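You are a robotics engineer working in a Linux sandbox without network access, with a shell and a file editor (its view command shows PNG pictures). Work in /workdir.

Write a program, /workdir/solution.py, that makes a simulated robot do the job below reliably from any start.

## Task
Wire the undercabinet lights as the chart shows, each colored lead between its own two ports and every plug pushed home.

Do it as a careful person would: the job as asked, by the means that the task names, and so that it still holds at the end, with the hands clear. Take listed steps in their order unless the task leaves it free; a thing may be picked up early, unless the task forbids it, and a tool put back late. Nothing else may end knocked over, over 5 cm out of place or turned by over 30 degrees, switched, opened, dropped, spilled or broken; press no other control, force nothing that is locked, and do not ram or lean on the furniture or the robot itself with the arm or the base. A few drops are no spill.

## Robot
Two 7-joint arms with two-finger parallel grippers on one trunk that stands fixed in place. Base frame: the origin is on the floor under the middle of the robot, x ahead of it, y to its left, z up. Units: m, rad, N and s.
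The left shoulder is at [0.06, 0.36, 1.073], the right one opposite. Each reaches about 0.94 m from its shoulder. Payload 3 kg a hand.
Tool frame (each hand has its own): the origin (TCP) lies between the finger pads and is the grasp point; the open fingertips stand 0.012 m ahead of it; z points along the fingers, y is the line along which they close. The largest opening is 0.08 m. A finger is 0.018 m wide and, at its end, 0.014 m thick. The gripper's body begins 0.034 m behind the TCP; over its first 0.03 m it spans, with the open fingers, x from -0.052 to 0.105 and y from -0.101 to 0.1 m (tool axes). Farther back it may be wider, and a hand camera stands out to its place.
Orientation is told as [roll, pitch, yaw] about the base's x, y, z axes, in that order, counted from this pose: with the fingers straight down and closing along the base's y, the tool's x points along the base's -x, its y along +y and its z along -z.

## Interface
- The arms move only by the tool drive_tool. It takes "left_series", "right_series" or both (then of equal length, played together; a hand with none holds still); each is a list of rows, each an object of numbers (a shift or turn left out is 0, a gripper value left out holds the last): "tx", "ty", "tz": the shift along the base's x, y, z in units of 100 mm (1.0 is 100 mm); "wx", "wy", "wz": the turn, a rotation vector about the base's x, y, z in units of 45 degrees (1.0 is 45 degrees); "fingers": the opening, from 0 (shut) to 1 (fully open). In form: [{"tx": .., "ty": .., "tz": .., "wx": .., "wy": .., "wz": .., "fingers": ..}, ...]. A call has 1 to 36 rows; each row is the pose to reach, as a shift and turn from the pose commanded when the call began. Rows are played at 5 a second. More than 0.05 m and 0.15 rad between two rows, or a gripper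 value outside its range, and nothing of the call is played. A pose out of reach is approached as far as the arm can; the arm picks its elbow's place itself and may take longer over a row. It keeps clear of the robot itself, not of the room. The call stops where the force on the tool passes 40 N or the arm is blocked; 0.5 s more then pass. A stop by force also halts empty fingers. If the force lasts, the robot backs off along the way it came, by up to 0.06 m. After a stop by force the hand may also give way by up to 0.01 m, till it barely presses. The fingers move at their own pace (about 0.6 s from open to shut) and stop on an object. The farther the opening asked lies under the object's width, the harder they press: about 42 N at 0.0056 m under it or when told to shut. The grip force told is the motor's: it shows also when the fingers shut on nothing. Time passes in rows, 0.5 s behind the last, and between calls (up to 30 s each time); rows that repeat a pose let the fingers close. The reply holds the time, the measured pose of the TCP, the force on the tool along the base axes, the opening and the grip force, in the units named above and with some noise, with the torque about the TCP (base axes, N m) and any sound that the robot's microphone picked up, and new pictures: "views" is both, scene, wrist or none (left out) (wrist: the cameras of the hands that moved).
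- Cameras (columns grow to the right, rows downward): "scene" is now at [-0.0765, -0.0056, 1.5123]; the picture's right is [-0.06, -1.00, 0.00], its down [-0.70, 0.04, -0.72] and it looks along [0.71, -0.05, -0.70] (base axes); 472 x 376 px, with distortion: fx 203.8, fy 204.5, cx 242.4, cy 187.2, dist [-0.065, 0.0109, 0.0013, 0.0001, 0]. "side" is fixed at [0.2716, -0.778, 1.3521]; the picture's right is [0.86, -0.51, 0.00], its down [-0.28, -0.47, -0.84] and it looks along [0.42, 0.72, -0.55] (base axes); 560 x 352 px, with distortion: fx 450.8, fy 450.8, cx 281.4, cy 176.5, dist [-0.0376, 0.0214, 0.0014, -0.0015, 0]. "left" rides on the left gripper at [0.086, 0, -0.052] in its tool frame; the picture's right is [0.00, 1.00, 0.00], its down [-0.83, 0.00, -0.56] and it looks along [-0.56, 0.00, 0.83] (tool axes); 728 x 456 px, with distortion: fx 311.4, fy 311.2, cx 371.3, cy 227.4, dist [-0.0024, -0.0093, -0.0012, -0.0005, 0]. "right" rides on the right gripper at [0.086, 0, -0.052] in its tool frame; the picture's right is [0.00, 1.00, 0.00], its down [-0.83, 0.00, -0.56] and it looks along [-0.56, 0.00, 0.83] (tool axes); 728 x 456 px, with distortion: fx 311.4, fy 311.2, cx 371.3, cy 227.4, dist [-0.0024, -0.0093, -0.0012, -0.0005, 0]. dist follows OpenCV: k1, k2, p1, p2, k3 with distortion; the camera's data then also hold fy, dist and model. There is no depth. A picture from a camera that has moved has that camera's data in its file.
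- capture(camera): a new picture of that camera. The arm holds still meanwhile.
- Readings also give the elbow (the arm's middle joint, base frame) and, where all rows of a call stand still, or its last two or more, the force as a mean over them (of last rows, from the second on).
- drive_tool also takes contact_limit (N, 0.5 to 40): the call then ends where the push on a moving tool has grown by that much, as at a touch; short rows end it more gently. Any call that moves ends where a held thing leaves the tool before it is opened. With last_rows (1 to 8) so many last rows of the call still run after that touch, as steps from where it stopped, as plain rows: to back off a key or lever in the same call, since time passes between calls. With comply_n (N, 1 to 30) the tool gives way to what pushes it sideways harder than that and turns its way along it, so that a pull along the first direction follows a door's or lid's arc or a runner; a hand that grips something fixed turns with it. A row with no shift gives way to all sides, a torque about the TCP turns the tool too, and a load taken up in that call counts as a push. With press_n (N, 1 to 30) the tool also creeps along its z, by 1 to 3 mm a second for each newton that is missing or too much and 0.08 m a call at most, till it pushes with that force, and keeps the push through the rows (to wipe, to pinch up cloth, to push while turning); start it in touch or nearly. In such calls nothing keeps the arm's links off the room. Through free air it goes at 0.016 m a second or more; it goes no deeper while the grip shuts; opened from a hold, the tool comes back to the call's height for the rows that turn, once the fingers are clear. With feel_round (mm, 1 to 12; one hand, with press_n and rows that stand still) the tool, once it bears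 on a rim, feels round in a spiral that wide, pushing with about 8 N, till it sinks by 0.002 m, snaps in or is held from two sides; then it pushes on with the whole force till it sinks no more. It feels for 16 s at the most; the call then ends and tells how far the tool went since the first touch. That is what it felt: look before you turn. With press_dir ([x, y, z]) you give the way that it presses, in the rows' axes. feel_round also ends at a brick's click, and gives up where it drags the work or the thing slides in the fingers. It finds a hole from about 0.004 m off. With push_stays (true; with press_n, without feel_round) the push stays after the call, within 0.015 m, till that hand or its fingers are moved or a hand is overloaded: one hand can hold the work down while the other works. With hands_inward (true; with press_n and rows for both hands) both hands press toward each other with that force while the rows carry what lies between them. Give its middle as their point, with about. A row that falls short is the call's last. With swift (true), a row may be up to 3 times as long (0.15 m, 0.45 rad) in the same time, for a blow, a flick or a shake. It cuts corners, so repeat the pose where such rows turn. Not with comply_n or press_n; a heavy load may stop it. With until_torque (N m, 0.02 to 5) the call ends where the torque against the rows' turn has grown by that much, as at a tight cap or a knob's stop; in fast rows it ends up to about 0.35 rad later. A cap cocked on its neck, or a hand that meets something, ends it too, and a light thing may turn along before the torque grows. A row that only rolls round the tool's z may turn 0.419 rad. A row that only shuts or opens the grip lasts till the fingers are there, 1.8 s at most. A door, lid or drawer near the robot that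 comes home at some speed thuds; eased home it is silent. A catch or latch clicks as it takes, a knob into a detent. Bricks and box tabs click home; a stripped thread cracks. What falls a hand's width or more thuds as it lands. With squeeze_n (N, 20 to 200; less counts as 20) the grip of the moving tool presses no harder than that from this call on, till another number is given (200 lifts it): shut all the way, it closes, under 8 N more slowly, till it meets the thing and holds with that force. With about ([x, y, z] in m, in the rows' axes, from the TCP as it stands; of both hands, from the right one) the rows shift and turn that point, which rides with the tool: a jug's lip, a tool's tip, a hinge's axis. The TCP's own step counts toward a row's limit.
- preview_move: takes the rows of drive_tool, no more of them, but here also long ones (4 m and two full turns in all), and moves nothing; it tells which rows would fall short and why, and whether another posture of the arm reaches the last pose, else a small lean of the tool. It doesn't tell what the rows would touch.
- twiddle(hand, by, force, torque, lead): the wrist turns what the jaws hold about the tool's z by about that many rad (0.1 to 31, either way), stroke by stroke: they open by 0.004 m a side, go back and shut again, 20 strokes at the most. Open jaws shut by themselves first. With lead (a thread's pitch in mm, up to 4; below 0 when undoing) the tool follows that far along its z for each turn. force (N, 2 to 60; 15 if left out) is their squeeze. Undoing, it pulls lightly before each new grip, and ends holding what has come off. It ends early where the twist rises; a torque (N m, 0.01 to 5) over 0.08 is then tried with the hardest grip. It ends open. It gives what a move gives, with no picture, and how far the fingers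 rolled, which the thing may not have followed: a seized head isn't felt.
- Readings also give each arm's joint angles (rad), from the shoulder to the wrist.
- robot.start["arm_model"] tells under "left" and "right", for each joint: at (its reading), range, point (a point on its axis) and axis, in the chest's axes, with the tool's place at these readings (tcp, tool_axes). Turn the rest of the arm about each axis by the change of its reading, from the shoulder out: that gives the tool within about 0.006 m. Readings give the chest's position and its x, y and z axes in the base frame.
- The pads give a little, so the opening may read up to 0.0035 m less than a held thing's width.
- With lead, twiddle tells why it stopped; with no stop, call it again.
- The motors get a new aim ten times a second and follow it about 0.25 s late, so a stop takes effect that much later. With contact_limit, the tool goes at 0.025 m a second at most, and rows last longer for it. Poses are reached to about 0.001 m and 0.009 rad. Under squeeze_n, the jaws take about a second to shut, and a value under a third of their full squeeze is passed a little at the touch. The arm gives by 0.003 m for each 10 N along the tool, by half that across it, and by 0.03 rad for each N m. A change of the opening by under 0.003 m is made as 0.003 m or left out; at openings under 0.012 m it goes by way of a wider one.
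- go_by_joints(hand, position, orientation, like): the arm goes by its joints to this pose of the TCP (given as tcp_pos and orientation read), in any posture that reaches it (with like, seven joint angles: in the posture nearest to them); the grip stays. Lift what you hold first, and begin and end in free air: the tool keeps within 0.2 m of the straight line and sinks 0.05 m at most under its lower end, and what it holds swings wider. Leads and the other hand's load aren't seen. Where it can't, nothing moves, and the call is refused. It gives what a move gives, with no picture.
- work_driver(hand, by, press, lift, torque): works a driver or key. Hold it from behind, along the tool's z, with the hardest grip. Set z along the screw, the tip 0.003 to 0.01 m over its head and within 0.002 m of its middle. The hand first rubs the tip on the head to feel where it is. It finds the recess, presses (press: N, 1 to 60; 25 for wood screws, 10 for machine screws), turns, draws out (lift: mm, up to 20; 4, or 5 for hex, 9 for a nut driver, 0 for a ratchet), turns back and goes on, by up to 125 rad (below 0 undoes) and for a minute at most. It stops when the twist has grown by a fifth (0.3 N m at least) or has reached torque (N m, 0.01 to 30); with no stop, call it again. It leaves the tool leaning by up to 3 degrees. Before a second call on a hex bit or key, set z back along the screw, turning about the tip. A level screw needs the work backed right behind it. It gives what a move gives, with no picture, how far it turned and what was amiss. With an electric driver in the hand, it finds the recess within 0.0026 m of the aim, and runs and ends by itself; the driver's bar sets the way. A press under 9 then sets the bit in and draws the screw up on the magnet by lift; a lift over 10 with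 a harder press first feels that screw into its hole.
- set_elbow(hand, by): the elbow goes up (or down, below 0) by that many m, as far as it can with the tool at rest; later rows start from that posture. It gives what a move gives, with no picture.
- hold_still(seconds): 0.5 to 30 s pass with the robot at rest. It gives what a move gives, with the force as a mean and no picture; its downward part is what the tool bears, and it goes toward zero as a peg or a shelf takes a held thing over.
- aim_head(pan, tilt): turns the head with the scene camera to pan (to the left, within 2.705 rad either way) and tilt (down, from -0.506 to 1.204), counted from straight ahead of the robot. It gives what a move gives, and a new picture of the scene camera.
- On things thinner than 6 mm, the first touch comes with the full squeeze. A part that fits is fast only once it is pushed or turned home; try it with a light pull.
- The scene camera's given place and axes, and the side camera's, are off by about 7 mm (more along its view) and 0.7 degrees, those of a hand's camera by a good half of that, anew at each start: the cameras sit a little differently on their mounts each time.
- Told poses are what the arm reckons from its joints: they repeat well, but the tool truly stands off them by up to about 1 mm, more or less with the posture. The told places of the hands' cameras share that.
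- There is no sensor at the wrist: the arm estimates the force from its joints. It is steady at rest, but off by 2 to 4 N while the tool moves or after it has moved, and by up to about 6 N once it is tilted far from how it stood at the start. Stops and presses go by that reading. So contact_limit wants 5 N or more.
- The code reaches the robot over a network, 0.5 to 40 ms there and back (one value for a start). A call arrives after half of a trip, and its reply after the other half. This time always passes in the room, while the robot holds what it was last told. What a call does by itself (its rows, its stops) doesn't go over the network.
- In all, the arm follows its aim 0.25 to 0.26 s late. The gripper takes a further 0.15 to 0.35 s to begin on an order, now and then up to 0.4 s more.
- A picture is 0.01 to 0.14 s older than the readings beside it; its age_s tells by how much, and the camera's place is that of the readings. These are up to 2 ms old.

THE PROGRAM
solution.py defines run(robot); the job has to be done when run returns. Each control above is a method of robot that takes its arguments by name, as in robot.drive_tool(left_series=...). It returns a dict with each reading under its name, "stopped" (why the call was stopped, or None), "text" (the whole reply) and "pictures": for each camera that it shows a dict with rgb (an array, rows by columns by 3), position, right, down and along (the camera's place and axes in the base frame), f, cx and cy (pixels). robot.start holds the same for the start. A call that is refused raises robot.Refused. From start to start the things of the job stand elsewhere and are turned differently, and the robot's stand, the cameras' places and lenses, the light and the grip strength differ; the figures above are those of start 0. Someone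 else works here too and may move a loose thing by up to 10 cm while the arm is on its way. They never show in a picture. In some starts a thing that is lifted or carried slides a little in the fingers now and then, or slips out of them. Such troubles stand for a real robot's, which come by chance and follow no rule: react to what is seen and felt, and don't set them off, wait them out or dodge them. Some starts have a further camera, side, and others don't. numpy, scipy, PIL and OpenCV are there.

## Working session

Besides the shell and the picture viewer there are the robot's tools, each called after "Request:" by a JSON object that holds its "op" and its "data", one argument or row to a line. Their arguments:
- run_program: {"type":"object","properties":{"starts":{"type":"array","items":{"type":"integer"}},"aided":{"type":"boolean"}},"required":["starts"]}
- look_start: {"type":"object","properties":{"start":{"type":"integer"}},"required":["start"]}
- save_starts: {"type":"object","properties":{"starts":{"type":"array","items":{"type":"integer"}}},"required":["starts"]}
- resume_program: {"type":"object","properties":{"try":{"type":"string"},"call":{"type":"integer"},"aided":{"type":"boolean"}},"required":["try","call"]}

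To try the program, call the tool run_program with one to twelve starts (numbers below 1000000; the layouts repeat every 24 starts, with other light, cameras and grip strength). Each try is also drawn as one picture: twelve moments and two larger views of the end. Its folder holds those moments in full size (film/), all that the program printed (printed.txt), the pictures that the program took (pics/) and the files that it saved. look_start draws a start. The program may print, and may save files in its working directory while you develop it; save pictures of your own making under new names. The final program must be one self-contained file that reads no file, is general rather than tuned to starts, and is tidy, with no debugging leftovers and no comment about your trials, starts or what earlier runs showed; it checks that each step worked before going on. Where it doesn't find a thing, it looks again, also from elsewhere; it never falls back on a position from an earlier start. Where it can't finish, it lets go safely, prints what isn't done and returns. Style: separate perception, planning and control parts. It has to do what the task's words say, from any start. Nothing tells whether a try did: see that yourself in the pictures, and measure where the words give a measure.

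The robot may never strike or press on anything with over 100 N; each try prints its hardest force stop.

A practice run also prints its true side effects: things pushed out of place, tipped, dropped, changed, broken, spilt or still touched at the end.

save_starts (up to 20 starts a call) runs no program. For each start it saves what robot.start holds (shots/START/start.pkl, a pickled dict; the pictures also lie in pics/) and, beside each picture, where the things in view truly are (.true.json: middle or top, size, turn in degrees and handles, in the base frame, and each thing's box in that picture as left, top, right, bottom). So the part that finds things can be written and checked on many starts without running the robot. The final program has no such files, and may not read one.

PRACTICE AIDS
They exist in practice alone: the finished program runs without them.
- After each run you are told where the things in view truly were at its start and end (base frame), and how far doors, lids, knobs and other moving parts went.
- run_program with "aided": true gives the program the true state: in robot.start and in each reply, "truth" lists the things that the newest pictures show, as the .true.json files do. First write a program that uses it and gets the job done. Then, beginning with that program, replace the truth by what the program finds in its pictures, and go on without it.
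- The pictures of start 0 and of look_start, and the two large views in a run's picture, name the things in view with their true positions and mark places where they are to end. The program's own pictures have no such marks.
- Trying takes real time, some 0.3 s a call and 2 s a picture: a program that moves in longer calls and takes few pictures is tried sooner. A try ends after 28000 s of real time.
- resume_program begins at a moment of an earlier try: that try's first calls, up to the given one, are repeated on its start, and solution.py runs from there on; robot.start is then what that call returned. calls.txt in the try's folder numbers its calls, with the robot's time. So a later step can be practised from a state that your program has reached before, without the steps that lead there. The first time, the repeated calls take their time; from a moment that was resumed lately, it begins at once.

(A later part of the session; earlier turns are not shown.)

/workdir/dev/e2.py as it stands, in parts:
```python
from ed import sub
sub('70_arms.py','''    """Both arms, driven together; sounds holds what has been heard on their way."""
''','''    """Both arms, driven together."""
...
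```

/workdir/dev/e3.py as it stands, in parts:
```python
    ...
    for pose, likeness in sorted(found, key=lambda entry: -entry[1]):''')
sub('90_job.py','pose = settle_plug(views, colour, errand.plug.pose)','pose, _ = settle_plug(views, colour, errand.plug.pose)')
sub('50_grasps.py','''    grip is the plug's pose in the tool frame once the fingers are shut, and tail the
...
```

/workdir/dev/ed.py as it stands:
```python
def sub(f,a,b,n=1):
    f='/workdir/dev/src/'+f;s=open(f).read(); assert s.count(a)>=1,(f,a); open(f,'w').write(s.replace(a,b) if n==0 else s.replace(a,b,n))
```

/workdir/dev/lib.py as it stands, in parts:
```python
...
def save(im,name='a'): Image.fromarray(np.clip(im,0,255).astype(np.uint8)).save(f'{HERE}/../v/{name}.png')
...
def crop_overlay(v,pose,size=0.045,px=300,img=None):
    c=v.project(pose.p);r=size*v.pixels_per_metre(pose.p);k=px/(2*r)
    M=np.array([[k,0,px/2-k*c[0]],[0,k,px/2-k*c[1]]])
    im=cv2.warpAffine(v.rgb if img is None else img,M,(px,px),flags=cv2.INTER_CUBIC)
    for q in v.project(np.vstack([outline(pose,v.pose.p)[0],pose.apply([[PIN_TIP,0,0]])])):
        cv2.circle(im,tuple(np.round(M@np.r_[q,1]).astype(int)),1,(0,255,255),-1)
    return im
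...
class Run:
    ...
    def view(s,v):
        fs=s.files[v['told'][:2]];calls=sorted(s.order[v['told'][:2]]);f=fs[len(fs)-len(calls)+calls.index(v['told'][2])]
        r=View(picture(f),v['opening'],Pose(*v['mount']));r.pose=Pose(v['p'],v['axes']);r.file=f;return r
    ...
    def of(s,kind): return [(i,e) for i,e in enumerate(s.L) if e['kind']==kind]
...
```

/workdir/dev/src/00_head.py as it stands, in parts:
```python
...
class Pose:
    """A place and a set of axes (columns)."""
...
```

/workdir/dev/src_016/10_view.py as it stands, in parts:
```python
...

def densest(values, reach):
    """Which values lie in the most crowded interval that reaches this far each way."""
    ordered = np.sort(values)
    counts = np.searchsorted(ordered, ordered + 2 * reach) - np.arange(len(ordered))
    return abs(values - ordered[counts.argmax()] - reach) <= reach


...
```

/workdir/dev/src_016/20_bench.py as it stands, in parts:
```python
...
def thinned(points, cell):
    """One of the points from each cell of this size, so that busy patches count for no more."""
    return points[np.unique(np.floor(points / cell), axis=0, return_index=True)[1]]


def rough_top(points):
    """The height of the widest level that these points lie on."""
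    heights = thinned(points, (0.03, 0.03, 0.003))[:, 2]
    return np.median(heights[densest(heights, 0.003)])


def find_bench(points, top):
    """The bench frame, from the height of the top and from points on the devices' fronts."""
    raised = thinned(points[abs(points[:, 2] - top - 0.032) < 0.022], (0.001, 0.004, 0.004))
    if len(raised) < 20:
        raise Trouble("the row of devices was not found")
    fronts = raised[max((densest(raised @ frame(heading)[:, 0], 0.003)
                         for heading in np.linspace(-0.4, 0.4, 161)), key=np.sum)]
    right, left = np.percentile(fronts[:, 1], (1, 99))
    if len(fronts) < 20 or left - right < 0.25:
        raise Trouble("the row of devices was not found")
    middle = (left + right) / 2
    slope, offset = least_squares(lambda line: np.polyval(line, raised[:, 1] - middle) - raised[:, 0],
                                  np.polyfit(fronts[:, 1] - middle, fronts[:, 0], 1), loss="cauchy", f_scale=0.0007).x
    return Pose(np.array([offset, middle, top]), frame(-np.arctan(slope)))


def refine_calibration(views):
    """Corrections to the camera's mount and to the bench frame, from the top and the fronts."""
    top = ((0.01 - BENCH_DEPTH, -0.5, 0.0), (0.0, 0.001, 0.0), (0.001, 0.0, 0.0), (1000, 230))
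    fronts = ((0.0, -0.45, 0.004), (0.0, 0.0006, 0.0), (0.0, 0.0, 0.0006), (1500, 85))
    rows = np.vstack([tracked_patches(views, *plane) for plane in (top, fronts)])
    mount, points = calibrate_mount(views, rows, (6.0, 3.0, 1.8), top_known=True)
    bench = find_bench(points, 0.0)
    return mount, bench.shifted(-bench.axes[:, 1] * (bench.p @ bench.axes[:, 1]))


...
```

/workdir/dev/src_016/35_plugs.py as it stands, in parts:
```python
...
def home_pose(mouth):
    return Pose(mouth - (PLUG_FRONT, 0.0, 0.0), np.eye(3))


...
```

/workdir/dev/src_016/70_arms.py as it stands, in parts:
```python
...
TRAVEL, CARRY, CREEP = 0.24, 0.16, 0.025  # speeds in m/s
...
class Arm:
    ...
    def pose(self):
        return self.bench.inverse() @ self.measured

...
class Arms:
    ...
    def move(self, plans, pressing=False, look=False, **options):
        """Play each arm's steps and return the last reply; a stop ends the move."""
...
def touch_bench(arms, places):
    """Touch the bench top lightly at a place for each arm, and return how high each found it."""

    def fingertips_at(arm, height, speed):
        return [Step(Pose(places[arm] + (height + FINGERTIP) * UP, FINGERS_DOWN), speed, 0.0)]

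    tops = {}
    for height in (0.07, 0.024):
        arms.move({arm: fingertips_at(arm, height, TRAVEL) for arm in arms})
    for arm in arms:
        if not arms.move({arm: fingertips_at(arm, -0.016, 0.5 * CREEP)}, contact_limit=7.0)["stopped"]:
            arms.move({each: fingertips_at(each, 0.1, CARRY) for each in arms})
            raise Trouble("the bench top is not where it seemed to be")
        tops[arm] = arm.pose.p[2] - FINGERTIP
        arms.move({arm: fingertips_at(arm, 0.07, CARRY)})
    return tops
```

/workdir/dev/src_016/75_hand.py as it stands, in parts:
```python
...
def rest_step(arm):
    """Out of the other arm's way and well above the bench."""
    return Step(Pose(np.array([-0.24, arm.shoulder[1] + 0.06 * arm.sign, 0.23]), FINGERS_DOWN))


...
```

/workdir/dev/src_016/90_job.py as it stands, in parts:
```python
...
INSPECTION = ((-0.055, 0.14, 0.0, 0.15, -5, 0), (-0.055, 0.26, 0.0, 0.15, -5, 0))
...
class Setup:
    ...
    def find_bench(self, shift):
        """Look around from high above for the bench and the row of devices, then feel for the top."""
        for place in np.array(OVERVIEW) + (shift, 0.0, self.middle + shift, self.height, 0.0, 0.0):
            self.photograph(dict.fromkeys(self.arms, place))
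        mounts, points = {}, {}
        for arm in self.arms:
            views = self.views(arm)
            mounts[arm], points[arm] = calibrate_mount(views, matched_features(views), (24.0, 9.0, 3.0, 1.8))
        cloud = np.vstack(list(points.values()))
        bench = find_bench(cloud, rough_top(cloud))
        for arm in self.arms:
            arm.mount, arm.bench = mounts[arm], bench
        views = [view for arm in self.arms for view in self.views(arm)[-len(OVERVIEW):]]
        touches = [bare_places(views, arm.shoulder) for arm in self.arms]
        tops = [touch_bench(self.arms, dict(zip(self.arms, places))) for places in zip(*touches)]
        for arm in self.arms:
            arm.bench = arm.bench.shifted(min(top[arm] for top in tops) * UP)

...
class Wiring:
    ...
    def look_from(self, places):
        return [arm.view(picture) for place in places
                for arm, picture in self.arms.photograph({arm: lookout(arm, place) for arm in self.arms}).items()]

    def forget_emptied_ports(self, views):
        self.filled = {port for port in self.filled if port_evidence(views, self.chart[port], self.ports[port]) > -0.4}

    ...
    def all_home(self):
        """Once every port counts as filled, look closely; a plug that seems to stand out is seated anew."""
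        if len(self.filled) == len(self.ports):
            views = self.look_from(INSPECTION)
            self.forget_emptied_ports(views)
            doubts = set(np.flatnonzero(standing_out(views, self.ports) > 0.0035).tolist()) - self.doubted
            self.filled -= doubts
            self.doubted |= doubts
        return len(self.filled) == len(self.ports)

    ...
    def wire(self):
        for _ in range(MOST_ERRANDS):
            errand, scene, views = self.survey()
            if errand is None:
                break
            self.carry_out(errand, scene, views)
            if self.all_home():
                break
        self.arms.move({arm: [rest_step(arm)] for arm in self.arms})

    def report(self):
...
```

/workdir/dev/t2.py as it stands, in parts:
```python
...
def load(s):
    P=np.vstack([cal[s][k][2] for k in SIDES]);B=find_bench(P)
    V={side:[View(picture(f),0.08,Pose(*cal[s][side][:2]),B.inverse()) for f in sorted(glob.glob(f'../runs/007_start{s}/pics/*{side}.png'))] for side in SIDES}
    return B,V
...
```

View /workdir/v/a.png

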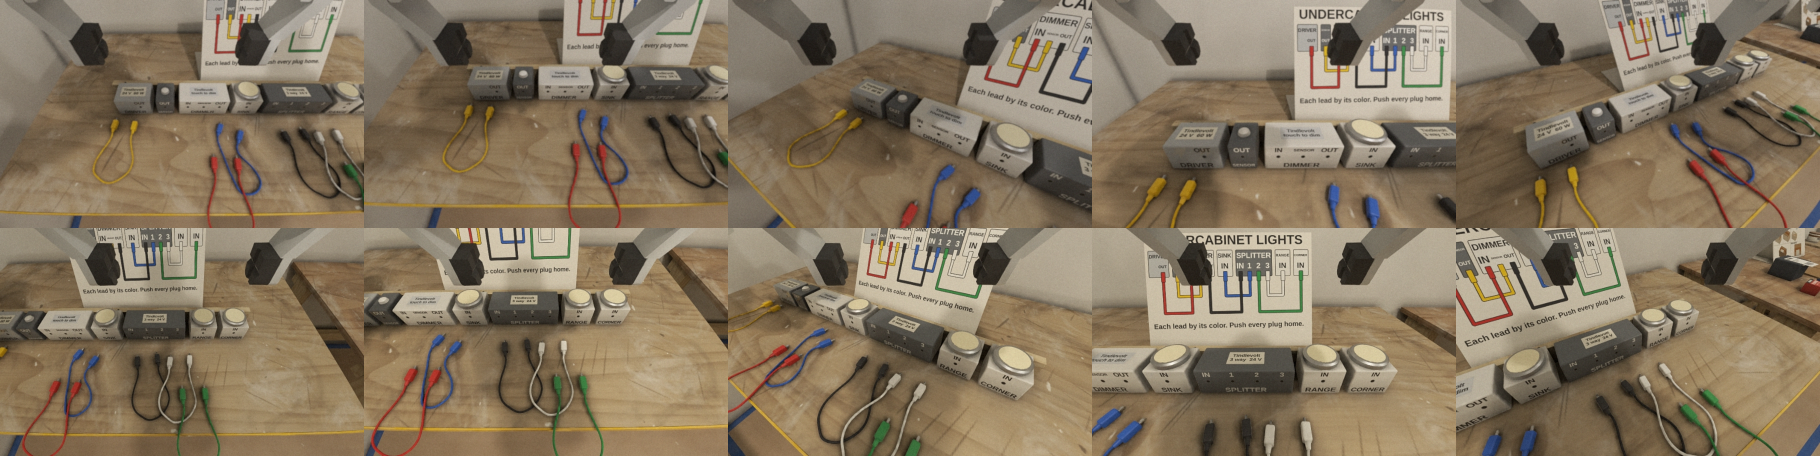

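```bash
cd /workdir/dev; cat > /tmp/e4.py <<'EOF'
from ed import sub
sub('10_view.py', '''def densest(values, reach):
    """Which values lie in the most crowded interval that reaches this far each way."""
    ordered = np.sort(values)
    counts = np.searchsorted(ordered, ordered + 2 * reach) - np.arange(len(ordered))
    return abs(values - ordered[counts.argmax()] - reach) <= reach
''', '''def densest(values, reach, share=1.0):
    """Which values lie in the lowest interval, reaching this far each way, that holds this share of the most."""
    ordered = np.sort(values)
    counts = np.searchsorted(ordered, ordered + 2 * reach) - np.arange(len(ordered))
    return abs(values - ordered[np.argmax(counts >= share * counts.max())] - reach) <= reach
''')
sub('20_bench.py', '''    """The height of the widest level that these points lie on."""
    heights = thinned(points, (0.03, 0.03, 0.003))[:, 2]
    return np.median(heights[densest(heights, 0.003)])


def find_bench(points, top):
    """The bench frame, from the height of the top and from points on the devices' fronts."""
''', '''    """The height of the lowest wide level that these points lie on."""
    heights = thinned(points, (0.03, 0.03, 0.003))[:, 2]
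    heights = heights[heights < heights[densest(heights, 0.003, share=0.45)].max() + 0.025]
    return np.median(heights[densest(heights, 0.003)])


def find_bench(points, top, least_length):
    """The bench frame, from the height of the top and from points along the devices' fronts."""
''')
sub('20_bench.py', 'if len(fronts) < 20 or left - right < 0.25:', 'if len(fronts) < 80 * least_length or left - right < least_length:')
sub('20_bench.py', 'bench = find_bench(points, 0.0)', 'bench = find_bench(points, 0.0, 0.25)')
sub('90_job.py', 'bench = find_bench(cloud, rough_top(cloud))', 'bench = find_bench(cloud, rough_top(cloud), 0.5)')
sub('70_arms.py', 'for height in (0.07, 0.024):', 'for height in (0.07, 0.03):')
sub('70_arms.py', 'fingertips_at(arm, -0.016, 0.5 * CREEP)', 'fingertips_at(arm, -0.02, 0.5 * CREEP)')
sub('90_job.py', '''        if len(self.filled) == len(self.ports):
            views = self.look_from(INSPECTION)
''', '''        if len(self.filled) == len(self.ports):
            self.stand_clear()
            views = self.look_from(INSPECTION)
''')
sub('90_job.py', '''        self.arms.move({arm: [rest_step(arm)] for arm in self.arms})
''', '''        self.stand_clear()
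''')
sub('90_job.py', '''    def forget_emptied_ports(self, views):''', '''    def stand_clear(self):
        self.arms.move({arm: [rest_step(arm)] for arm in self.arms})

    def forget_emptied_ports(self, views):''')
EOF
PYTHONPATH=. python /tmp/e4.py; python - <<'EOF'
from lib import *
D=pickle.load(open('/tmp/clouds.pkl','rb'));T=[]
for n,pts in D.items():
    for P in (np.vstack(pts),):
        t=rough_top(P);b=find_bench(P,t,0.5);T.append((t,b.p[0],np.degrees(b.heading)))
    for p in pts: T.append((rough_top(p),0.8,0))
T=np.array(T);print(T.min(0),T.max(0));print(T[::3].min(0),T[::3].max(0))
P=np.vstack(D['016_start3009']);print(rough_top(P))
n=0
for pts in D.values():
    P=np.vstack(pts)
    try: find_bench(P,rough_top(P)+0.06,0.5);n+=1
    except Trouble: pass
print('wrong level accepted',n)
EOF
```

```text
[ 0.72735879  0.79811702 -0.32385588] [0.74553947 0.8008312  0.23277572]
[ 0.72762702  0.79811702 -0.32385588] [0.74510015 0.8008312  0.23277572]
0.7447112335106918
wrong level accepted 0
```

```bash
cd /workdir/dev; cat > /tmp/e5.py <<'EOF'
from ed import sub
sub('10_view.py', '''    """Which values lie in the lowest interval, reaching this far each way, that holds this share of the most."""
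''', '''    """Which values lie in the most crowded interval that reaches this far each way.

    With a share under 1, the lowest interval that has this share of that crowd is taken instead.
    """
''')
EOF
PYTHONPATH=. python /tmp/e5.py; ./build.sh; rm -rf src_018; cp -r src src_018
```

```text
1857 solution.py
```

Request:
{"op": "run_program", "data": {
  "starts": [3003,3005,3006,3007,3008,3010,3011,3013,3014,3016,3018,3021]
}}

```text
start 3003: the program ran to its end; ended at 461 s after 202 calls; force stops 0; side effects: none; picture: runs/018_start3003/film.png
truly, at the start (base frame, m): yellow lead middle [0.637, 0.163, 0.743]; yellow plug middle [0.716, 0.222, 0.747], turned -69.0 degrees; yellow plug middle [0.736, 0.17, 0.747], turned -69.0 degrees; red lead middle [0.651, 0.084, 0.744]; red plug middle [0.747, 0.055, 0.747], turned -123.0 degrees; red plug middle [0.715, 0.009, 0.747], turned -123.0 degrees; blue lead middle [0.584, -0.116, 0.743]; blue plug middle [0.673, -0.062, 0.747], turned -70.0 degrees; blue plug middle [0.682, -0.13, 0.747], turned -82.0 degrees; black lead middle [0.659, -0.186, 0.743]; black plug middle [0.753, -0.155, 0.747], turned -90.0 degrees; black plug middle [0.755, -0.211, 0.747], turned -88.0 degrees; white lead middle [0.662, -0.311, 0.743]; white plug middle [0.747, -0.26, 0.747], turned -75.0 degrees; white plug middle [0.761, -0.314, 0.747], turned -75.0 degrees; green lead middle [0.663, -0.5, 0.743]
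truly, at the end (base frame, m): yellow lead middle [0.693, 0.051, 0.757]; yellow plug middle [0.786, 0.105, 0.775], turned -90.0 degrees; yellow plug middle [0.786, -0.005, 0.775], turned -91.0 degrees; red lead middle [0.695, 0.103, 0.758]; red plug middle [0.785, 0.174, 0.776], turned -89.0 degrees; red plug middle [0.786, 0.04, 0.775], turned -90.0 degrees; blue lead middle [0.693, -0.177, 0.759]; blue plug middle [0.786, -0.128, 0.775], turned -90.0 degrees; blue plug middle [0.786, -0.248, 0.775], turned -91.0 degrees; black lead middle [0.706, -0.154, 0.763]; black plug middle [0.786, -0.051, 0.775], turned -89.0 degrees; black plug middle [0.786, -0.204, 0.775], turned -90.0 degrees; white lead middle [0.692, -0.377, 0.757]; white plug middle [0.786, -0.339, 0.775], turned -90.0 degrees; white plug middle [0.786, -0.414, 0.775], turned -90.0 degrees; green lead middle [0.703, -0.398, 0.763]
All plugs are home.

start 3005: the program ran to its end; ended at 527 s after 238 calls; force stops 1, the hardest at 44 N; side effects: none; picture: runs/018_start3005/film.png
truly, at the start (base frame, m): yellow lead middle [0.55, 0.417, 0.742]; yellow plug middle [0.648, 0.405, 0.747], turned -113.0 degrees; yellow plug middle [0.626, 0.353, 0.747], turned -113.0 degrees; red lead middle [0.599, 0.262, 0.743]; red plug middle [0.692, 0.296, 0.747], turned -85.0 degrees; red plug middle [0.697, 0.241, 0.747], turned -88.0 degrees; blue lead middle [0.639, 0.168, 0.743]; blue plug middle [0.736, 0.145, 0.747], turned -120.0 degrees; blue plug middle [0.707, 0.097, 0.747], turned -120.0 degrees; black lead middle [0.633, -0.04, 0.743]; black plug middle [0.724, 0.002, 0.747], turned -82.0 degrees; black plug middle [0.732, -0.054, 0.747], turned -82.0 degrees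; white lead middle [0.628, -0.206, 0.744]; white plug middle [0.71, -0.147, 0.747], turned -73.0 degrees; white plug middle [0.725, -0.201, 0.748], turned -69.0 degrees; green lead middle [0.65, -0.295, 0.745]
truly, at the end (base frame, m): yellow lead middle [0.693, 0.24, 0.759]; yellow plug middle [0.786, 0.305, 0.776], turned -90.0 degrees; yellow plug middle [0.785, 0.195, 0.775], turned -90.0 degrees; red lead middle [0.694, 0.308, 0.757]; red plug middle [0.786, 0.375, 0.775], turned -90.0 degrees; red plug middle [0.786, 0.24, 0.775], turned -90.0 degrees; blue lead middle [0.693, 0.012, 0.757]; blue plug middle [0.786, 0.072, 0.775], turned -90.0 degrees; blue plug middle [0.786, -0.048, 0.775], turned -90.0 degrees; black lead middle [0.698, 0.069, 0.762]; black plug middle [0.786, 0.15, 0.775], turned -90.0 degrees; black plug middle [0.786, -0.003, 0.775], turned -90.0 degrees; white lead middle [0.725, -0.219, 0.766]; white plug middle [0.784, -0.14, 0.775], turned -87.0 degrees; white plug middle [0.786, -0.214, 0.775], turned -91.0 degrees; green lead middle [0.751, -0.207, 0.788]
All plugs are home.

start 3006: the program ran to its end; ended at 479 s after 213 calls; force stops 2, the hardest at 41 N; side effects: none; picture: runs/018_start3006/film.png
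truly, at the start (base frame, m): yellow lead middle [0.584, 0.238, 0.743]; yellow plug middle [0.681, 0.216, 0.747], turned -119.0 degrees; yellow plug middle [0.653, 0.167, 0.747], turned -119.0 degrees; red lead middle [0.578, 0.046, 0.743]; red plug middle [0.672, 0.079, 0.747], turned -87.0 degrees; red plug middle [0.675, 0.023, 0.747], turned -87.0 degrees; blue lead middle [0.641, -0.076, 0.743]; blue plug middle [0.736, -0.047, 0.747], turned -89.0 degrees; blue plug middle [0.737, -0.103, 0.747], turned -89.0 degrees; black lead middle [0.669, -0.199, 0.743]; black plug middle [0.743, -0.145, 0.747], turned -58.0 degrees; black plug middle [0.772, -0.193, 0.747], turned -58.0 degrees; white lead middle [0.613, -0.276, 0.743]; white plug middle [0.708, -0.245, 0.747], turned -88.0 degrees; white plug middle [0.709, -0.301, 0.747], turned -88.0 degrees; green lead middle [0.606, -0.424, 0.743]
truly, at the end (base frame, m): yellow lead middle [0.693, 0.102, 0.758]; yellow plug middle [0.786, 0.155, 0.775], turned -90.0 degrees; yellow plug middle [0.786, 0.045, 0.775], turned -90.0 degrees; red lead middle [0.693, 0.158, 0.758]; red plug middle [0.786, 0.225, 0.775], turned -90.0 degrees; red plug middle [0.785, 0.09, 0.774], turned -90.0 degrees; blue lead middle [0.696, -0.118, 0.758]; blue plug middle [0.786, -0.078, 0.775], turned -90.0 degrees; blue plug middle [0.786, -0.198, 0.775], turned -90.0 degrees; black lead middle [0.698, -0.09, 0.762]; black plug middle [0.786, 0.0, 0.775], turned -90.0 degrees; black plug middle [0.786, -0.154, 0.775], turned -90.0 degrees; white lead middle [0.692, -0.327, 0.756]; white plug middle [0.785, -0.289, 0.774], turned -90.0 degrees; white plug middle [0.786, -0.364, 0.775], turned -90.0 degrees; green lead middle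 [0.704, -0.348, 0.763]
All plugs are home.

start 3007: the program ran to its end; ended at 481 s after 214 calls; force stops 2, the hardest at 40 N; side effects: none; picture: runs/018_start3007/film.png
truly, at the start (base frame, m): yellow lead middle [0.639, 0.238, 0.743]; yellow plug middle [0.735, 0.217, 0.747], turned -119.0 degrees; yellow plug middle [0.708, 0.168, 0.747], turned -119.0 degrees; red lead middle [0.594, 0.055, 0.743]; red plug middle [0.691, 0.079, 0.747], turned -92.0 degrees; red plug middle [0.688, 0.023, 0.747], turned -92.0 degrees; blue lead middle [0.599, -0.151, 0.743]; blue plug middle [0.677, -0.09, 0.747], turned -68.0 degrees; blue plug middle [0.698, -0.142, 0.747], turned -68.0 degrees; black lead middle [0.668, -0.238, 0.743]; black plug middle [0.756, -0.191, 0.747], turned -78.0 degrees; black plug middle [0.767, -0.246, 0.747], turned -78.0 degrees; white lead middle [0.598, -0.261, 0.744]; white plug middle [0.692, -0.295, 0.747], turned -125.0 degrees; white plug middle [0.658, -0.339, 0.747], turned -127.0 degrees; green lead middle [0.617, -0.409, 0.743]
truly, at the end (base frame, m): yellow lead middle [0.693, 0.04, 0.758]; yellow plug middle [0.786, 0.105, 0.775], turned -90.0 degrees; yellow plug middle [0.786, -0.005, 0.775], turned -90.0 degrees; red lead middle [0.694, 0.107, 0.756]; red plug middle [0.786, 0.175, 0.775], turned -90.0 degrees; red plug middle [0.786, 0.04, 0.775], turned -90.0 degrees; blue lead middle [0.696, -0.168, 0.757]; blue plug middle [0.786, -0.128, 0.775], turned -90.0 degrees; blue plug middle [0.785, -0.249, 0.774], turned -90.0 degrees; black lead middle [0.699, -0.141, 0.76]; black plug middle [0.786, -0.05, 0.775], turned -90.0 degrees; black plug middle [0.786, -0.204, 0.775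], turned -90.0 degrees; white lead middle [0.692, -0.377, 0.758]; white plug middle [0.786, -0.339, 0.775], turned -90.0 degrees; white plug middle [0.786, -0.414, 0.775], turned -90.0 degrees; green lead middle [0.705, -0.399, 0.757]
All plugs are home.

start 3008: the program ran to its end; ended at 456 s after 204 calls; force stops 0; side effects: none; picture: runs/018_start3008/film.png
truly, at the start (base frame, m): yellow lead middle [0.594, 0.275, 0.743]; yellow plug middle [0.692, 0.277, 0.747], turned -105.0 degrees; yellow plug middle [0.678, 0.223, 0.747], turned -105.0 degrees; red lead middle [0.597, 0.068, 0.743]; red plug middle [0.664, 0.142, 0.747], turned -59.0 degrees; red plug middle [0.693, 0.093, 0.747], turned -58.0 degrees; blue lead middle [0.555, 0.008, 0.744]; blue plug middle [0.65, 0.03, 0.747], turned -97.0 degrees; blue plug middle [0.65, -0.029, 0.747], turned -93.0 degrees; black lead middle [0.595, -0.157, 0.743]; black plug middle [0.679, -0.102, 0.747], turned -73.0 degrees; black plug middle [0.694, -0.156, 0.748], turned -75.0 degrees; white lead middle [0.628, -0.212, 0.744]; white plug middle [0.728, -0.222, 0.747], turned -109.0 degrees; white plug middle [0.706, -0.272, 0.747], turned -112.0 degrees; green lead middle [0.645, -0.384, 0.743]
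truly, at the end (base frame, m): yellow lead middle [0.693, 0.15, 0.757]; yellow plug middle [0.786, 0.205, 0.775], turned -90.0 degrees; yellow plug middle [0.786, 0.095, 0.775], turned -90.0 degrees; red lead middle [0.694, 0.202, 0.758]; red plug middle [0.786, 0.275, 0.776], turned -90.0 degrees; red plug middle [0.786, 0.14, 0.775], turned -90.0 degrees; blue lead middle [0.694, -0.069, 0.758]; blue plug middle [0.785, -0.027, 0.775], turned -93.0 degrees; blue plug middle [0.785, -0.148, 0.775], turned -93.0 degrees; black lead middle [0.696, -0.028, 0.758]; black plug middle [0.786, 0.05, 0.775], turned -90.0 degrees; black plug middle [0.786, -0.104, 0.775], turned -90.0 degrees; white lead middle [0.694, -0.266, 0.757]; white plug middle [0.786, -0.239, 0.775], turned -91.0 degrees; white plug middle [0.786, -0.314, 0.775], turned -90.0 degrees; green lead middle [0.703, -0.298, 0.762]
All plugs are home.

start 3010: the program ran to its end; ended at 541 s after 236 calls; force stops 1, the hardest at 40 N; side effects: none; picture: runs/018_start3010/film.png
truly, at the start (base frame, m): yellow lead middle [0.641, 0.447, 0.743]; yellow plug middle [0.733, 0.411, 0.747], turned -128.0 degrees; yellow plug middle [0.699, 0.367, 0.747], turned -128.0 degrees; red lead middle [0.675, 0.164, 0.743]; red plug middle [0.746, 0.233, 0.747], turned -62.0 degrees; red plug middle [0.772, 0.184, 0.747], turned -62.0 degrees; blue lead middle [0.621, 0.079, 0.744]; blue plug middle [0.694, 0.151, 0.748], turned -59.0 degrees; blue plug middle [0.715, 0.099, 0.747], turned -61.0 degrees; black lead middle [0.622, 0.008, 0.745]; black plug middle [0.721, -0.008, 0.747], turned -114.0 degrees; black plug middle [0.696, -0.056, 0.747], turned -115.0 degrees;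 white lead middle [0.613, -0.127, 0.743]; white plug middle [0.71, -0.115, 0.747], turned -97.0 degrees; white plug middle [0.704, -0.17, 0.747], turned -102.0 degrees; green lead middle [0.572, -0.221, 0.743]
truly, at the end (base frame, m): yellow lead middle [0.691, 0.252, 0.769]; yellow plug middle [0.786, 0.305, 0.775], turned -90.0 degrees; yellow plug middle [0.785, 0.195, 0.775], turned -91.0 degrees; red lead middle [0.708, 0.276, 0.763]; red plug middle [0.784, 0.375, 0.774], turned -91.0 degrees; red plug middle [0.786, 0.24, 0.775], turned -90.0 degrees; blue lead middle [0.696, 0.017, 0.759]; blue plug middle [0.786, 0.072, 0.775], turned -90.0 degrees; blue plug middle [0.786, -0.049, 0.775], turned -90.0 degrees; black lead middle [0.7, 0.059, 0.757]; black plug middle [0.786, 0.15, 0.775], turned -90.0 degrees; black plug middle [0.786, -0.004, 0.775], turned -90.0 degrees; white lead middle [0.692, -0.175, 0.756]; white plug middle [0.785, -0.139, 0.774], turned -90.0 degrees; white plug middle [0.786, -0.214, 0.775], turned -90.0 degrees; green lead middle [0.703, -0.2, 0.762]
All plugs are home.

start 3011: the program ran to its end; ended at 457 s after 206 calls; force stops 1, the hardest at 42 N; side effects: none; picture: runs/018_start3011/film.png
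truly, at the start (base frame, m): yellow lead middle [0.646, 0.229, 0.743]; yellow plug middle [0.745, 0.227, 0.747], turned -107.0 degrees; yellow plug middle [0.729, 0.174, 0.747], turned -107.0 degrees; red lead middle [0.589, 0.112, 0.743]; red plug middle [0.689, 0.11, 0.747], turned -107.0 degrees; red plug middle [0.672, 0.057, 0.747], turned -107.0 degrees; blue lead middle [0.659, -0.073, 0.743]; blue plug middle [0.743, -0.022, 0.747], turned -75.0 degrees; blue plug middle [0.758, -0.076, 0.747], turned -75.0 degrees; black lead middle [0.602, -0.16, 0.743]; black plug middle [0.701, -0.154, 0.747], turned -103.0 degrees; black plug middle [0.689, -0.208, 0.747], turned -103.0 degrees; white lead middle [0.652, -0.262, 0.743]; white plug middle [0.75, -0.248, 0.747], turned -98.0 degrees; white plug middle [0.742, -0.303, 0.747], turned -98.0 degrees; green lead middle [0.671, -0.522, 0.743]
truly, at the end (base frame, m): yellow lead middle [0.695, 0.116, 0.759]; yellow plug middle [0.786, 0.155, 0.775], turned -90.0 degrees; yellow plug middle [0.786, 0.045, 0.775], turned -91.0 degrees; red lead middle [0.697, 0.141, 0.758]; red plug middle [0.786, 0.225, 0.775], turned -90.0 degrees; red plug middle [0.786, 0.09, 0.775], turned -90.0 degrees; blue lead middle [0.693, -0.137, 0.757]; blue plug middle [0.786, -0.078, 0.775], turned -90.0 degrees; blue plug middle [0.786, -0.199, 0.775], turned -90.0 degrees; black lead middle [0.697, -0.087, 0.758]; black plug middle [0.785, 0.0, 0.776], turned -90.0 degrees; black plug middle [0.786, -0.154, 0.775], turned -90.0 degrees; white lead middle [0.692, -0.327, 0.757]; white plug middle [0.786, -0.289, 0.775], turned -90.0 degrees; white plug middle [0.786, -0.364, 0.775], turned -90.0 degrees; green lead middle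 [0.703, -0.348, 0.763]
All plugs are home.

start 3013: the program ran to its end; ended at 552 s after 232 calls; force stops 1, the hardest at 53 N; side effects: none; picture: runs/018_start3013/film.png
truly, at the start (base frame, m): yellow lead middle [0.606, 0.21, 0.744]; yellow plug middle [0.69, 0.279, 0.747], turned -61.0 degrees; yellow plug middle [0.695, 0.219, 0.747], turned -63.0 degrees; red lead middle [0.671, 0.182, 0.749]; red plug middle [0.721, 0.114, 0.748], turned 49.0 degrees; red plug middle [0.693, 0.093, 0.747], turned 3.0 degrees; blue lead middle [0.558, -0.063, 0.742]; blue plug middle [0.647, -0.02, 0.747], turned -80.0 degrees; blue plug middle [0.657, -0.075, 0.747], turned -80.0 degrees; black lead middle [0.644, -0.129, 0.743]; black plug middle [0.734, -0.087, 0.747], turned -83.0 degrees; black plug middle [0.742, -0.143, 0.747], turned -83.0 degrees; white lead middle [0.661, -0.307, 0.743]; white plug middle [0.734, -0.24, 0.747], turned -64.0 degrees; white plug middle [0.759, -0.29, 0.747], turned -64.0 degrees; green lead middle [0.684, -0.424, 0.743]
truly, at the end (base frame, m): yellow lead middle [0.708, 0.133, 0.756]; yellow plug middle [0.785, 0.155, 0.774], turned -90.0 degrees; yellow plug middle [0.786, 0.045, 0.775], turned -91.0 degrees; red lead middle [0.719, 0.172, 0.767]; red plug middle [0.786, 0.225, 0.775], turned -91.0 degrees; red plug middle [0.785, 0.09, 0.776], turned 90.0 degrees; blue lead middle [0.693, -0.139, 0.757]; blue plug middle [0.786, -0.078, 0.775], turned -90.0 degrees; blue plug middle [0.786, -0.199, 0.775], turned -90.0 degrees; black lead middle [0.696, -0.078, 0.757]; black plug middle [0.786, 0.0, 0.775], turned -90.0 degrees; black plug middle [0.786, -0.154, 0.775], turned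 -90.0 degrees; white lead middle [0.711, -0.329, 0.762]; white plug middle [0.786, -0.289, 0.775], turned -90.0 degrees; white plug middle [0.785, -0.364, 0.774], turned 26.0 degrees; green lead middle [0.702, -0.349, 0.764]
All plugs are home.

start 3014: the program ran to its end; ended at 473 s after 214 calls; force stops 0; side effects: none; picture: runs/018_start3014/film.png
truly, at the start (base frame, m): yellow lead middle [0.6, 0.416, 0.743]; yellow plug middle [0.698, 0.424, 0.747], turned -101.0 degrees; yellow plug middle [0.687, 0.369, 0.747], turned -102.0 degrees; red lead middle [0.528, 0.236, 0.74]; red plug middle [0.608, 0.295, 0.747], turned -70.0 degrees; red plug middle [0.627, 0.242, 0.747], turned -70.0 degrees; blue lead middle [0.623, 0.189, 0.744]; blue plug middle [0.723, 0.214, 0.747], turned -98.0 degrees; blue plug middle [0.715, 0.159, 0.747], turned -98.0 degrees; black lead middle [0.651, 0.127, 0.743]; black plug middle [0.747, 0.104, 0.747], turned -120.0 degrees; black plug middle [0.719, 0.055, 0.747], turned -120.0 degrees; white lead middle [0.588, -0.073, 0.743]; white plug middle [0.684, -0.047, 0.747], turned -91.0 degrees; white plug middle [0.683, -0.103, 0.747], turned -91.0 degrees; green lead middle [0.677, -0.243, 0.743]
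truly, at the end (base frame, m): yellow lead middle [0.693, 0.301, 0.756]; yellow plug middle [0.786, 0.355, 0.775], turned -90.0 degrees; yellow plug middle [0.785, 0.245, 0.774], turned -90.0 degrees; red lead middle [0.717, 0.342, 0.765]; red plug middle [0.786, 0.29, 0.775], turned -90.0 degrees; red plug middle [0.786, 0.425, 0.775], turned -90.0 degrees; blue lead middle [0.693, 0.053, 0.759]; blue plug middle [0.786, 0.122, 0.775], turned -90.0 degrees; blue plug middle [0.786, 0.001, 0.775], turned -89.0 degrees; black lead middle [0.696, 0.124, 0.757]; black plug middle [0.786, 0.2, 0.775], turned -90.0 degrees; black plug middle [0.786, 0.046, 0.775], turned -90.0 degrees; white lead middle [0.7, -0.147, 0.759]; white plug middle [0.786, -0.089, 0.775], turned -90.0 degrees; white plug middle [0.786, -0.164, 0.775], turned -90.0 degrees; green lead middle [0.703, -0.147, 0.761]
All plugs are home.

start 3016: the program ran to its end; ended at 610 s after 255 calls; force stops 1, the hardest at 43 N; side effects: none; picture: runs/018_start3016/film.png
truly, at the start (base frame, m): yellow lead middle [0.575, 0.295, 0.743]; yellow plug middle [0.67, 0.267, 0.747], turned -123.0 degrees; yellow plug middle [0.639, 0.22, 0.747], turned -123.0 degrees; red lead middle [0.66, 0.124, 0.743]; red plug middle [0.752, 0.163, 0.747], turned -84.0 degrees; red plug middle [0.758, 0.107, 0.747], turned -84.0 degrees; blue lead middle [0.575, -0.039, 0.743]; blue plug middle [0.668, -0.004, 0.747], turned -86.0 degrees; blue plug middle [0.672, -0.06, 0.747], turned -86.0 degrees; black lead middle [0.653, -0.168, 0.743]; black plug middle [0.752, -0.159, 0.747], turned -101.0 degrees; black plug middle [0.742, -0.214, 0.747], turned -101.0 degrees; white lead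 middle [0.666, -0.337, 0.743]; white plug middle [0.74, -0.271, 0.747], turned -64.0 degrees; white plug middle [0.764, -0.321, 0.747], turned -64.0 degrees; green lead middle [0.635, -0.448, 0.743]
truly, at the end (base frame, m): yellow lead middle [0.693, 0.099, 0.757]; yellow plug middle [0.786, 0.155, 0.775], turned -90.0 degrees; yellow plug middle [0.786, 0.045, 0.775], turned -90.0 degrees; red lead middle [0.694, 0.157, 0.757]; red plug middle [0.786, 0.225, 0.775], turned -90.0 degrees; red plug middle [0.786, 0.09, 0.775], turned -90.0 degrees; blue lead middle [0.693, -0.138, 0.757]; blue plug middle [0.786, -0.078, 0.775], turned -90.0 degrees; blue plug middle [0.786, -0.199, 0.775], turned -90.0 degrees; black lead middle [0.698, -0.079, 0.758]; black plug middle [0.786, 0.0, 0.775], turned -90.0 degrees; black plug middle [0.786, -0.154, 0.775], turned -91.0 degrees; white lead middle [0.749, -0.355, 0.764]; white plug middle [0.785, -0.289, 0.775], turned -89.0 degrees; white plug middle [0.786, -0.364, 0.775], turned 47.0 degrees; green lead middle [0.704, -0.351, 0.758]
All plugs are home.

start 3018: the program ran to its end; ended at 543 s after 234 calls; force stops 1, the hardest at 40 N; side effects: none; picture: runs/018_start3018/film.png
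truly, at the start (base frame, m): yellow lead middle [0.674, 0.442, 0.743]; yellow plug middle [0.773, 0.439, 0.747], turned -108.0 degrees; yellow plug middle [0.756, 0.386, 0.747], turned -108.0 degrees; red lead middle [0.594, 0.329, 0.743]; red plug middle [0.693, 0.32, 0.747], turned -111.0 degrees; red plug middle [0.672, 0.268, 0.747], turned -111.0 degrees; blue lead middle [0.619, 0.205, 0.743]; blue plug middle [0.717, 0.191, 0.747], turned -114.0 degrees; blue plug middle [0.694, 0.14, 0.747], turned -114.0 degrees; black lead middle [0.665, -0.009, 0.743]; black plug middle [0.74, 0.051, 0.747], turned -61.0 degrees; black plug middle [0.767, 0.002, 0.747], turned -61.0 degrees; white lead middle [0.594, -0.09, 0.743]; white plug middle [0.688, -0.057, 0.747], turned -87.0 degrees; white plug middle [0.691, -0.113, 0.747], turned -87.0 degrees; green lead middle [0.683, -0.218, 0.743]
truly, at the end (base frame, m): yellow lead middle [0.693, 0.299, 0.757]; yellow plug middle [0.786, 0.355, 0.775], turned -90.0 degrees; yellow plug middle [0.786, 0.245, 0.775], turned -90.0 degrees; red lead middle [0.693, 0.358, 0.759]; red plug middle [0.786, 0.425, 0.775], turned -90.0 degrees; red plug middle [0.785, 0.29, 0.775], turned -90.0 degrees; blue lead middle [0.693, 0.062, 0.757]; blue plug middle [0.786, 0.122, 0.775], turned -90.0 degrees; blue plug middle [0.786, 0.001, 0.775], turned -90.0 degrees; black lead middle [0.711, 0.139, 0.771]; black plug middle [0.786, 0.2, 0.775], turned 90.0 degrees; black plug middle [0.786, 0.046, 0.775], turned -90.0 degrees; white lead middle [0.692, -0.127, 0.756]; white plug middle [0.786, -0.089, 0.775], turned -90.0 degrees; white plug middle [0.785, -0.164, 0.774], turned -90.0 degrees; green lead middle [0.703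, -0.148, 0.761]
All plugs are home.

start 3021: the program ran to its end; ended at 452 s after 202 calls; force stops 0; side effects: none; picture: runs/018_start3021/film.png
truly, at the start (base frame, m): yellow lead middle [0.593, 0.374, 0.743]; yellow plug middle [0.691, 0.384, 0.747], turned -100.0 degrees; yellow plug middle [0.681, 0.329, 0.747], turned -100.0 degrees; red lead middle [0.6, 0.203, 0.743]; red plug middle [0.699, 0.205, 0.747], turned -105.0 degrees; red plug middle [0.685, 0.151, 0.747], turned -105.0 degrees; blue lead middle [0.586, 0.07, 0.744]; blue plug middle [0.679, 0.106, 0.747], turned -85.0 degrees; blue plug middle [0.684, 0.05, 0.747], turned -86.0 degrees; black lead middle [0.657, 0.047, 0.743]; black plug middle [0.756, 0.042, 0.747], turned -109.0 degrees; black plug middle [0.737, -0.011, 0.747], turned -109.0 degrees; white lead middle [0.61, -0.157, 0.743]; white plug middle [0.705, -0.128, 0.747], turned -89.0 degrees; white plug middle [0.706, -0.184, 0.747], turned -89.0 degrees; green lead middle [0.608, -0.274, 0.743]
truly, at the end (base frame, m): yellow lead middle [0.693, 0.203, 0.757]; yellow plug middle [0.786, 0.255, 0.775], turned -90.0 degrees; yellow plug middle [0.786, 0.145, 0.775], turned -90.0 degrees; red lead middle [0.698, 0.241, 0.757]; red plug middle [0.786, 0.325, 0.775], turned -90.0 degrees; red plug middle [0.786, 0.19, 0.775], turned -90.0 degrees; blue lead middle [0.693, -0.039, 0.757]; blue plug middle [0.786, 0.022, 0.775], turned -90.0 degrees; blue plug middle [0.786, -0.099, 0.775], turned -90.0 degrees; black lead middle [0.696, 0.023, 0.757]; black plug middle [0.786, 0.1, 0.775], turned -90.0 degrees; black plug middle [0.786, -0.054, 0.775], turned -90.0 degrees; white lead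 middle [0.692, -0.227, 0.757]; white plug middle [0.786, -0.189, 0.775], turned -90.0 degrees; white plug middle [0.786, -0.264, 0.775], turned -90.0 degrees; green lead middle [0.703, -0.25, 0.763]
All plugs are home.
```

```bash
cd /workdir/dev; for r in ../runs/018_*; do echo "${r: -4} $(grep -c thud $r/log.txt) thuds $(grep -c 'pop' $r/log.txt) pops $(grep -o '!! .*\|PUSH FAILED\|STUCK' $r/log.txt | cut -c1-50 | sort | uniq -c | tr -s ' ' | tr '\n' ';')"; done; for a in "3005 white->9" "3010 red->0"; do set -- $a; n=$(grep -n "confirm.*$2.*WIRE" ../runs/018_start$1/log.txt | tail -1 | cut -d: -f1); sed -n "$n,$((n+14))p" ../runs/018_start$1/log.txt | cut -c1-150,260-330; grep INSPECT ../runs/018_start$1/log.txt; done
python - <<'EOF'
from lib import *
t=[]
for n,port in (('018_start3005',9),('018_start3010',0)):
    R=Run(n);e=R.of('inspect')[-1][1];V=sorted([R.view(v) for v in e['views']],key=lambda v:abs(v.pose.p[1]-R.ports[port][1]))
    t+=[V[0].rgb[::-1,::-1],cv2.resize(crop_overlay(V[0],home_pose(R.ports[port]),0.04,456),(456,456))[::-1,::-1]]
    L=[e for i,e in R.of('line') if abs(Pose(*e['tool']).p[1]-R.ports[port][1])<0.01][-1]
    t.append(R.view(L['view']).rgb[::-1,::-1][:,140:590])
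save(np.vstack([np.hstack(t[:3]),np.hstack(t[3:])]))
EOF
```

```text
3003 1 thuds 0 pops 
3005 0 thuds 0 pops  2 !! set_down Setback the lead is caught;
3006 0 thuds 0 pops 
3007 0 thuds 0 pops 
3008 0 thuds 0 pops  1 !! set_down Setback the lead is caught;
3010 1 thuds 0 pops  1 !! hover Setback the hand did not get over the plu; 1 PUSH FAILED;
3011 0 thuds 0 pops 
3013 0 thuds 0 pops  1 PUSH FAILED;
3014 0 thuds 0 pops 
3016 0 thuds 0 pops  1 !! take Setback the fingers do not hold the plug; 1 PUSH FAILED;
3018 0 thuds 0 pops  1 !! confirm Setback the plug is harder to take than;
3021 0 thuds 0 pops 
 confirm cpu 0.1 white->9 right WIRE cost 0.35 plug [-91.4, -204.8, 7.0] h18 r-0 open 27 tilt 12 tw 0 grip [-1.8, 0.0, 8.3]
  #62 drive_tool t 127.6 [('r', 1)]  ([0.6983, -0.1501, 0.7888], [2.0, -1.0, 1.0], 0.0266)  
  #63 drive_tool t 129.6 [('r', 7)] {'contact_limit': 10.0} ([0.7052, -0.1472, 0.7549], [0.0, -1.0, 2.0], 0.0266)  
  #64 drive_tool t 130.7 [('r', 1)]  ([0.705, -0.1482, 0.755], [1.0, -1.0, 1.0], 0.0132)  
  #65 drive_tool t 136.2 [('r', 6)] {'contact_limit': 14.0} ([0.7443, -0.138, 0.7825], [2.0, -3.0, 0.0], 0.0132)  
  #66 capture t 136.2 [] {'camera': 'right'}  
  #67 drive_tool t 138.7 [('r', 8)] {'contact_limit': 12.0} ([0.7756, -0.1383, 0.7829], [1.0, 1.0, -0.0], 0.0132) stopped in row 8 (right hand): the f as the tool got 
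  #68 drive_tool t 140.4 [('r', 5)] {'contact_limit': 33.0} ([0.781, -0.1384, 0.7827], [-6.0, -3.0, 4.0], 0.0132) stopped in row 5 (right hand): the f as the tool got ['heard: snap']
 PUSH ok [-15.2, -196.4, 34.7] h-0 r-0
  #69 drive_tool t 141.5 [('r', 2)]  ([0.7819, -0.1383, 0.7826], [0.0, -2.0, 1.0], 0.0241)  
  #70 drive_tool t 145.1 [('r', 3)] {'contact_limit': 14.0} ([0.7667, -0.1375, 0.8578], [1.0, -0.0, -1.0], 0.0241)  
  #71 drive_tool t 147.8 [('l', 7), ('r', 7)] {'views': 'wrist'}  
  #72 drive_tool t 149.9 [('l', 4), ('r', 4)] {'views': 'wrist'}  
SURVEY 4 cpu 0.9 views 4 plugs 12  filled [2, 9, 11] green->8 right WIRE cost 0.36 plug [-57.3, -315.4, 7.0] h-11 r-0 open 27 tilt 12 tw 0 grip [-1.8,
  #73 drive_tool t 152.5 [('l', 6), ('r', 6)]   
INSPECT [0.0, -2.3, -2.0, 0.5, -1.8, 0.3, -4.0, 0.0, 0.8, 1.3, 0.3, -1.8]
 confirm cpu 0.1 red->0 left WIRE cost 0.43 plug [-54.7, 196.0, 7.0] h28 r0 open 30 tilt 12 tw -10 grip [-1.8, 0.0, 8.4]
  #77 drive_tool t 158.9 [('l', 1)]  ([0.7357, 0.2301, 0.7891], [2.0, 0.0, -1.0], 0.0309)  
  #78 drive_tool t 160.8 [('l', 7)] {'contact_limit': 10.0} ([0.7429, 0.2315, 0.7551], [2.0, 1.0, -1.0], 0.0309)  
  #79 drive_tool t 161.9 [('l', 1)]  ([0.7429, 0.2315, 0.755], [2.0, 1.0, -1.0], 0.0133)  
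  #80 drive_tool t 171.7 [('l', 8)] {'contact_limit': 14.0} ([0.7461, 0.3759, 0.7828], [-1.0, 0.0, -1.0], 0.0133)  
  #81 capture t 171.7 [] {'camera': 'left'}  
  #82 drive_tool t 173.7 [('l', 7)] {'contact_limit': 12.0} ([0.7775, 0.3748, 0.7825], [-10.0, -2.0, 2.0], 0.0133)  
  #83 drive_tool t 175.0 [('l', 4)] {'contact_limit': 33.0} ([0.7823, 0.3745, 0.7827], [-31.0, -0.0, 6.0], 0.0133)  ['heard: snap']
 PUSH ok [-15.3, 337.6, 34.7] h-0 r-0
  #84 drive_tool t 176.1 [('l', 2)]  ([0.7814, 0.3744, 0.7827], [0.0, 0.0, -1.0], 0.0241)  
  #85 drive_tool t 179.7 [('l', 3)] {'contact_limit': 14.0} ([0.7646, 0.3743, 0.8584], [1.0, 1.0, 0.0], 0.0241)  
  #86 drive_tool t 182.2 [('l', 9), ('r', 9)] {'views': 'wrist'}  
  #87 drive_tool t 183.6 [('l', 4), ('r', 4)] {'views': 'wrist'}  
SURVEY 5 cpu 1.0 views 4 plugs 12  filled [0, 8, 9, 10, 11] yellow->3 left SHIFT [-80.0, 254.2, 8.0] h-0 r-5 cost 2.66 plug [-105.0, 329.2, 10.5] h-35
  #88 drive_tool t 186.9 [('r', 9), ('l', 9)]   
INSPECT [2.9, -0.9, 0.6, -0.6, -0.9, -0.9, -1.1, 0.4, 0.1, -0.1, 0.4, 0.9]
```

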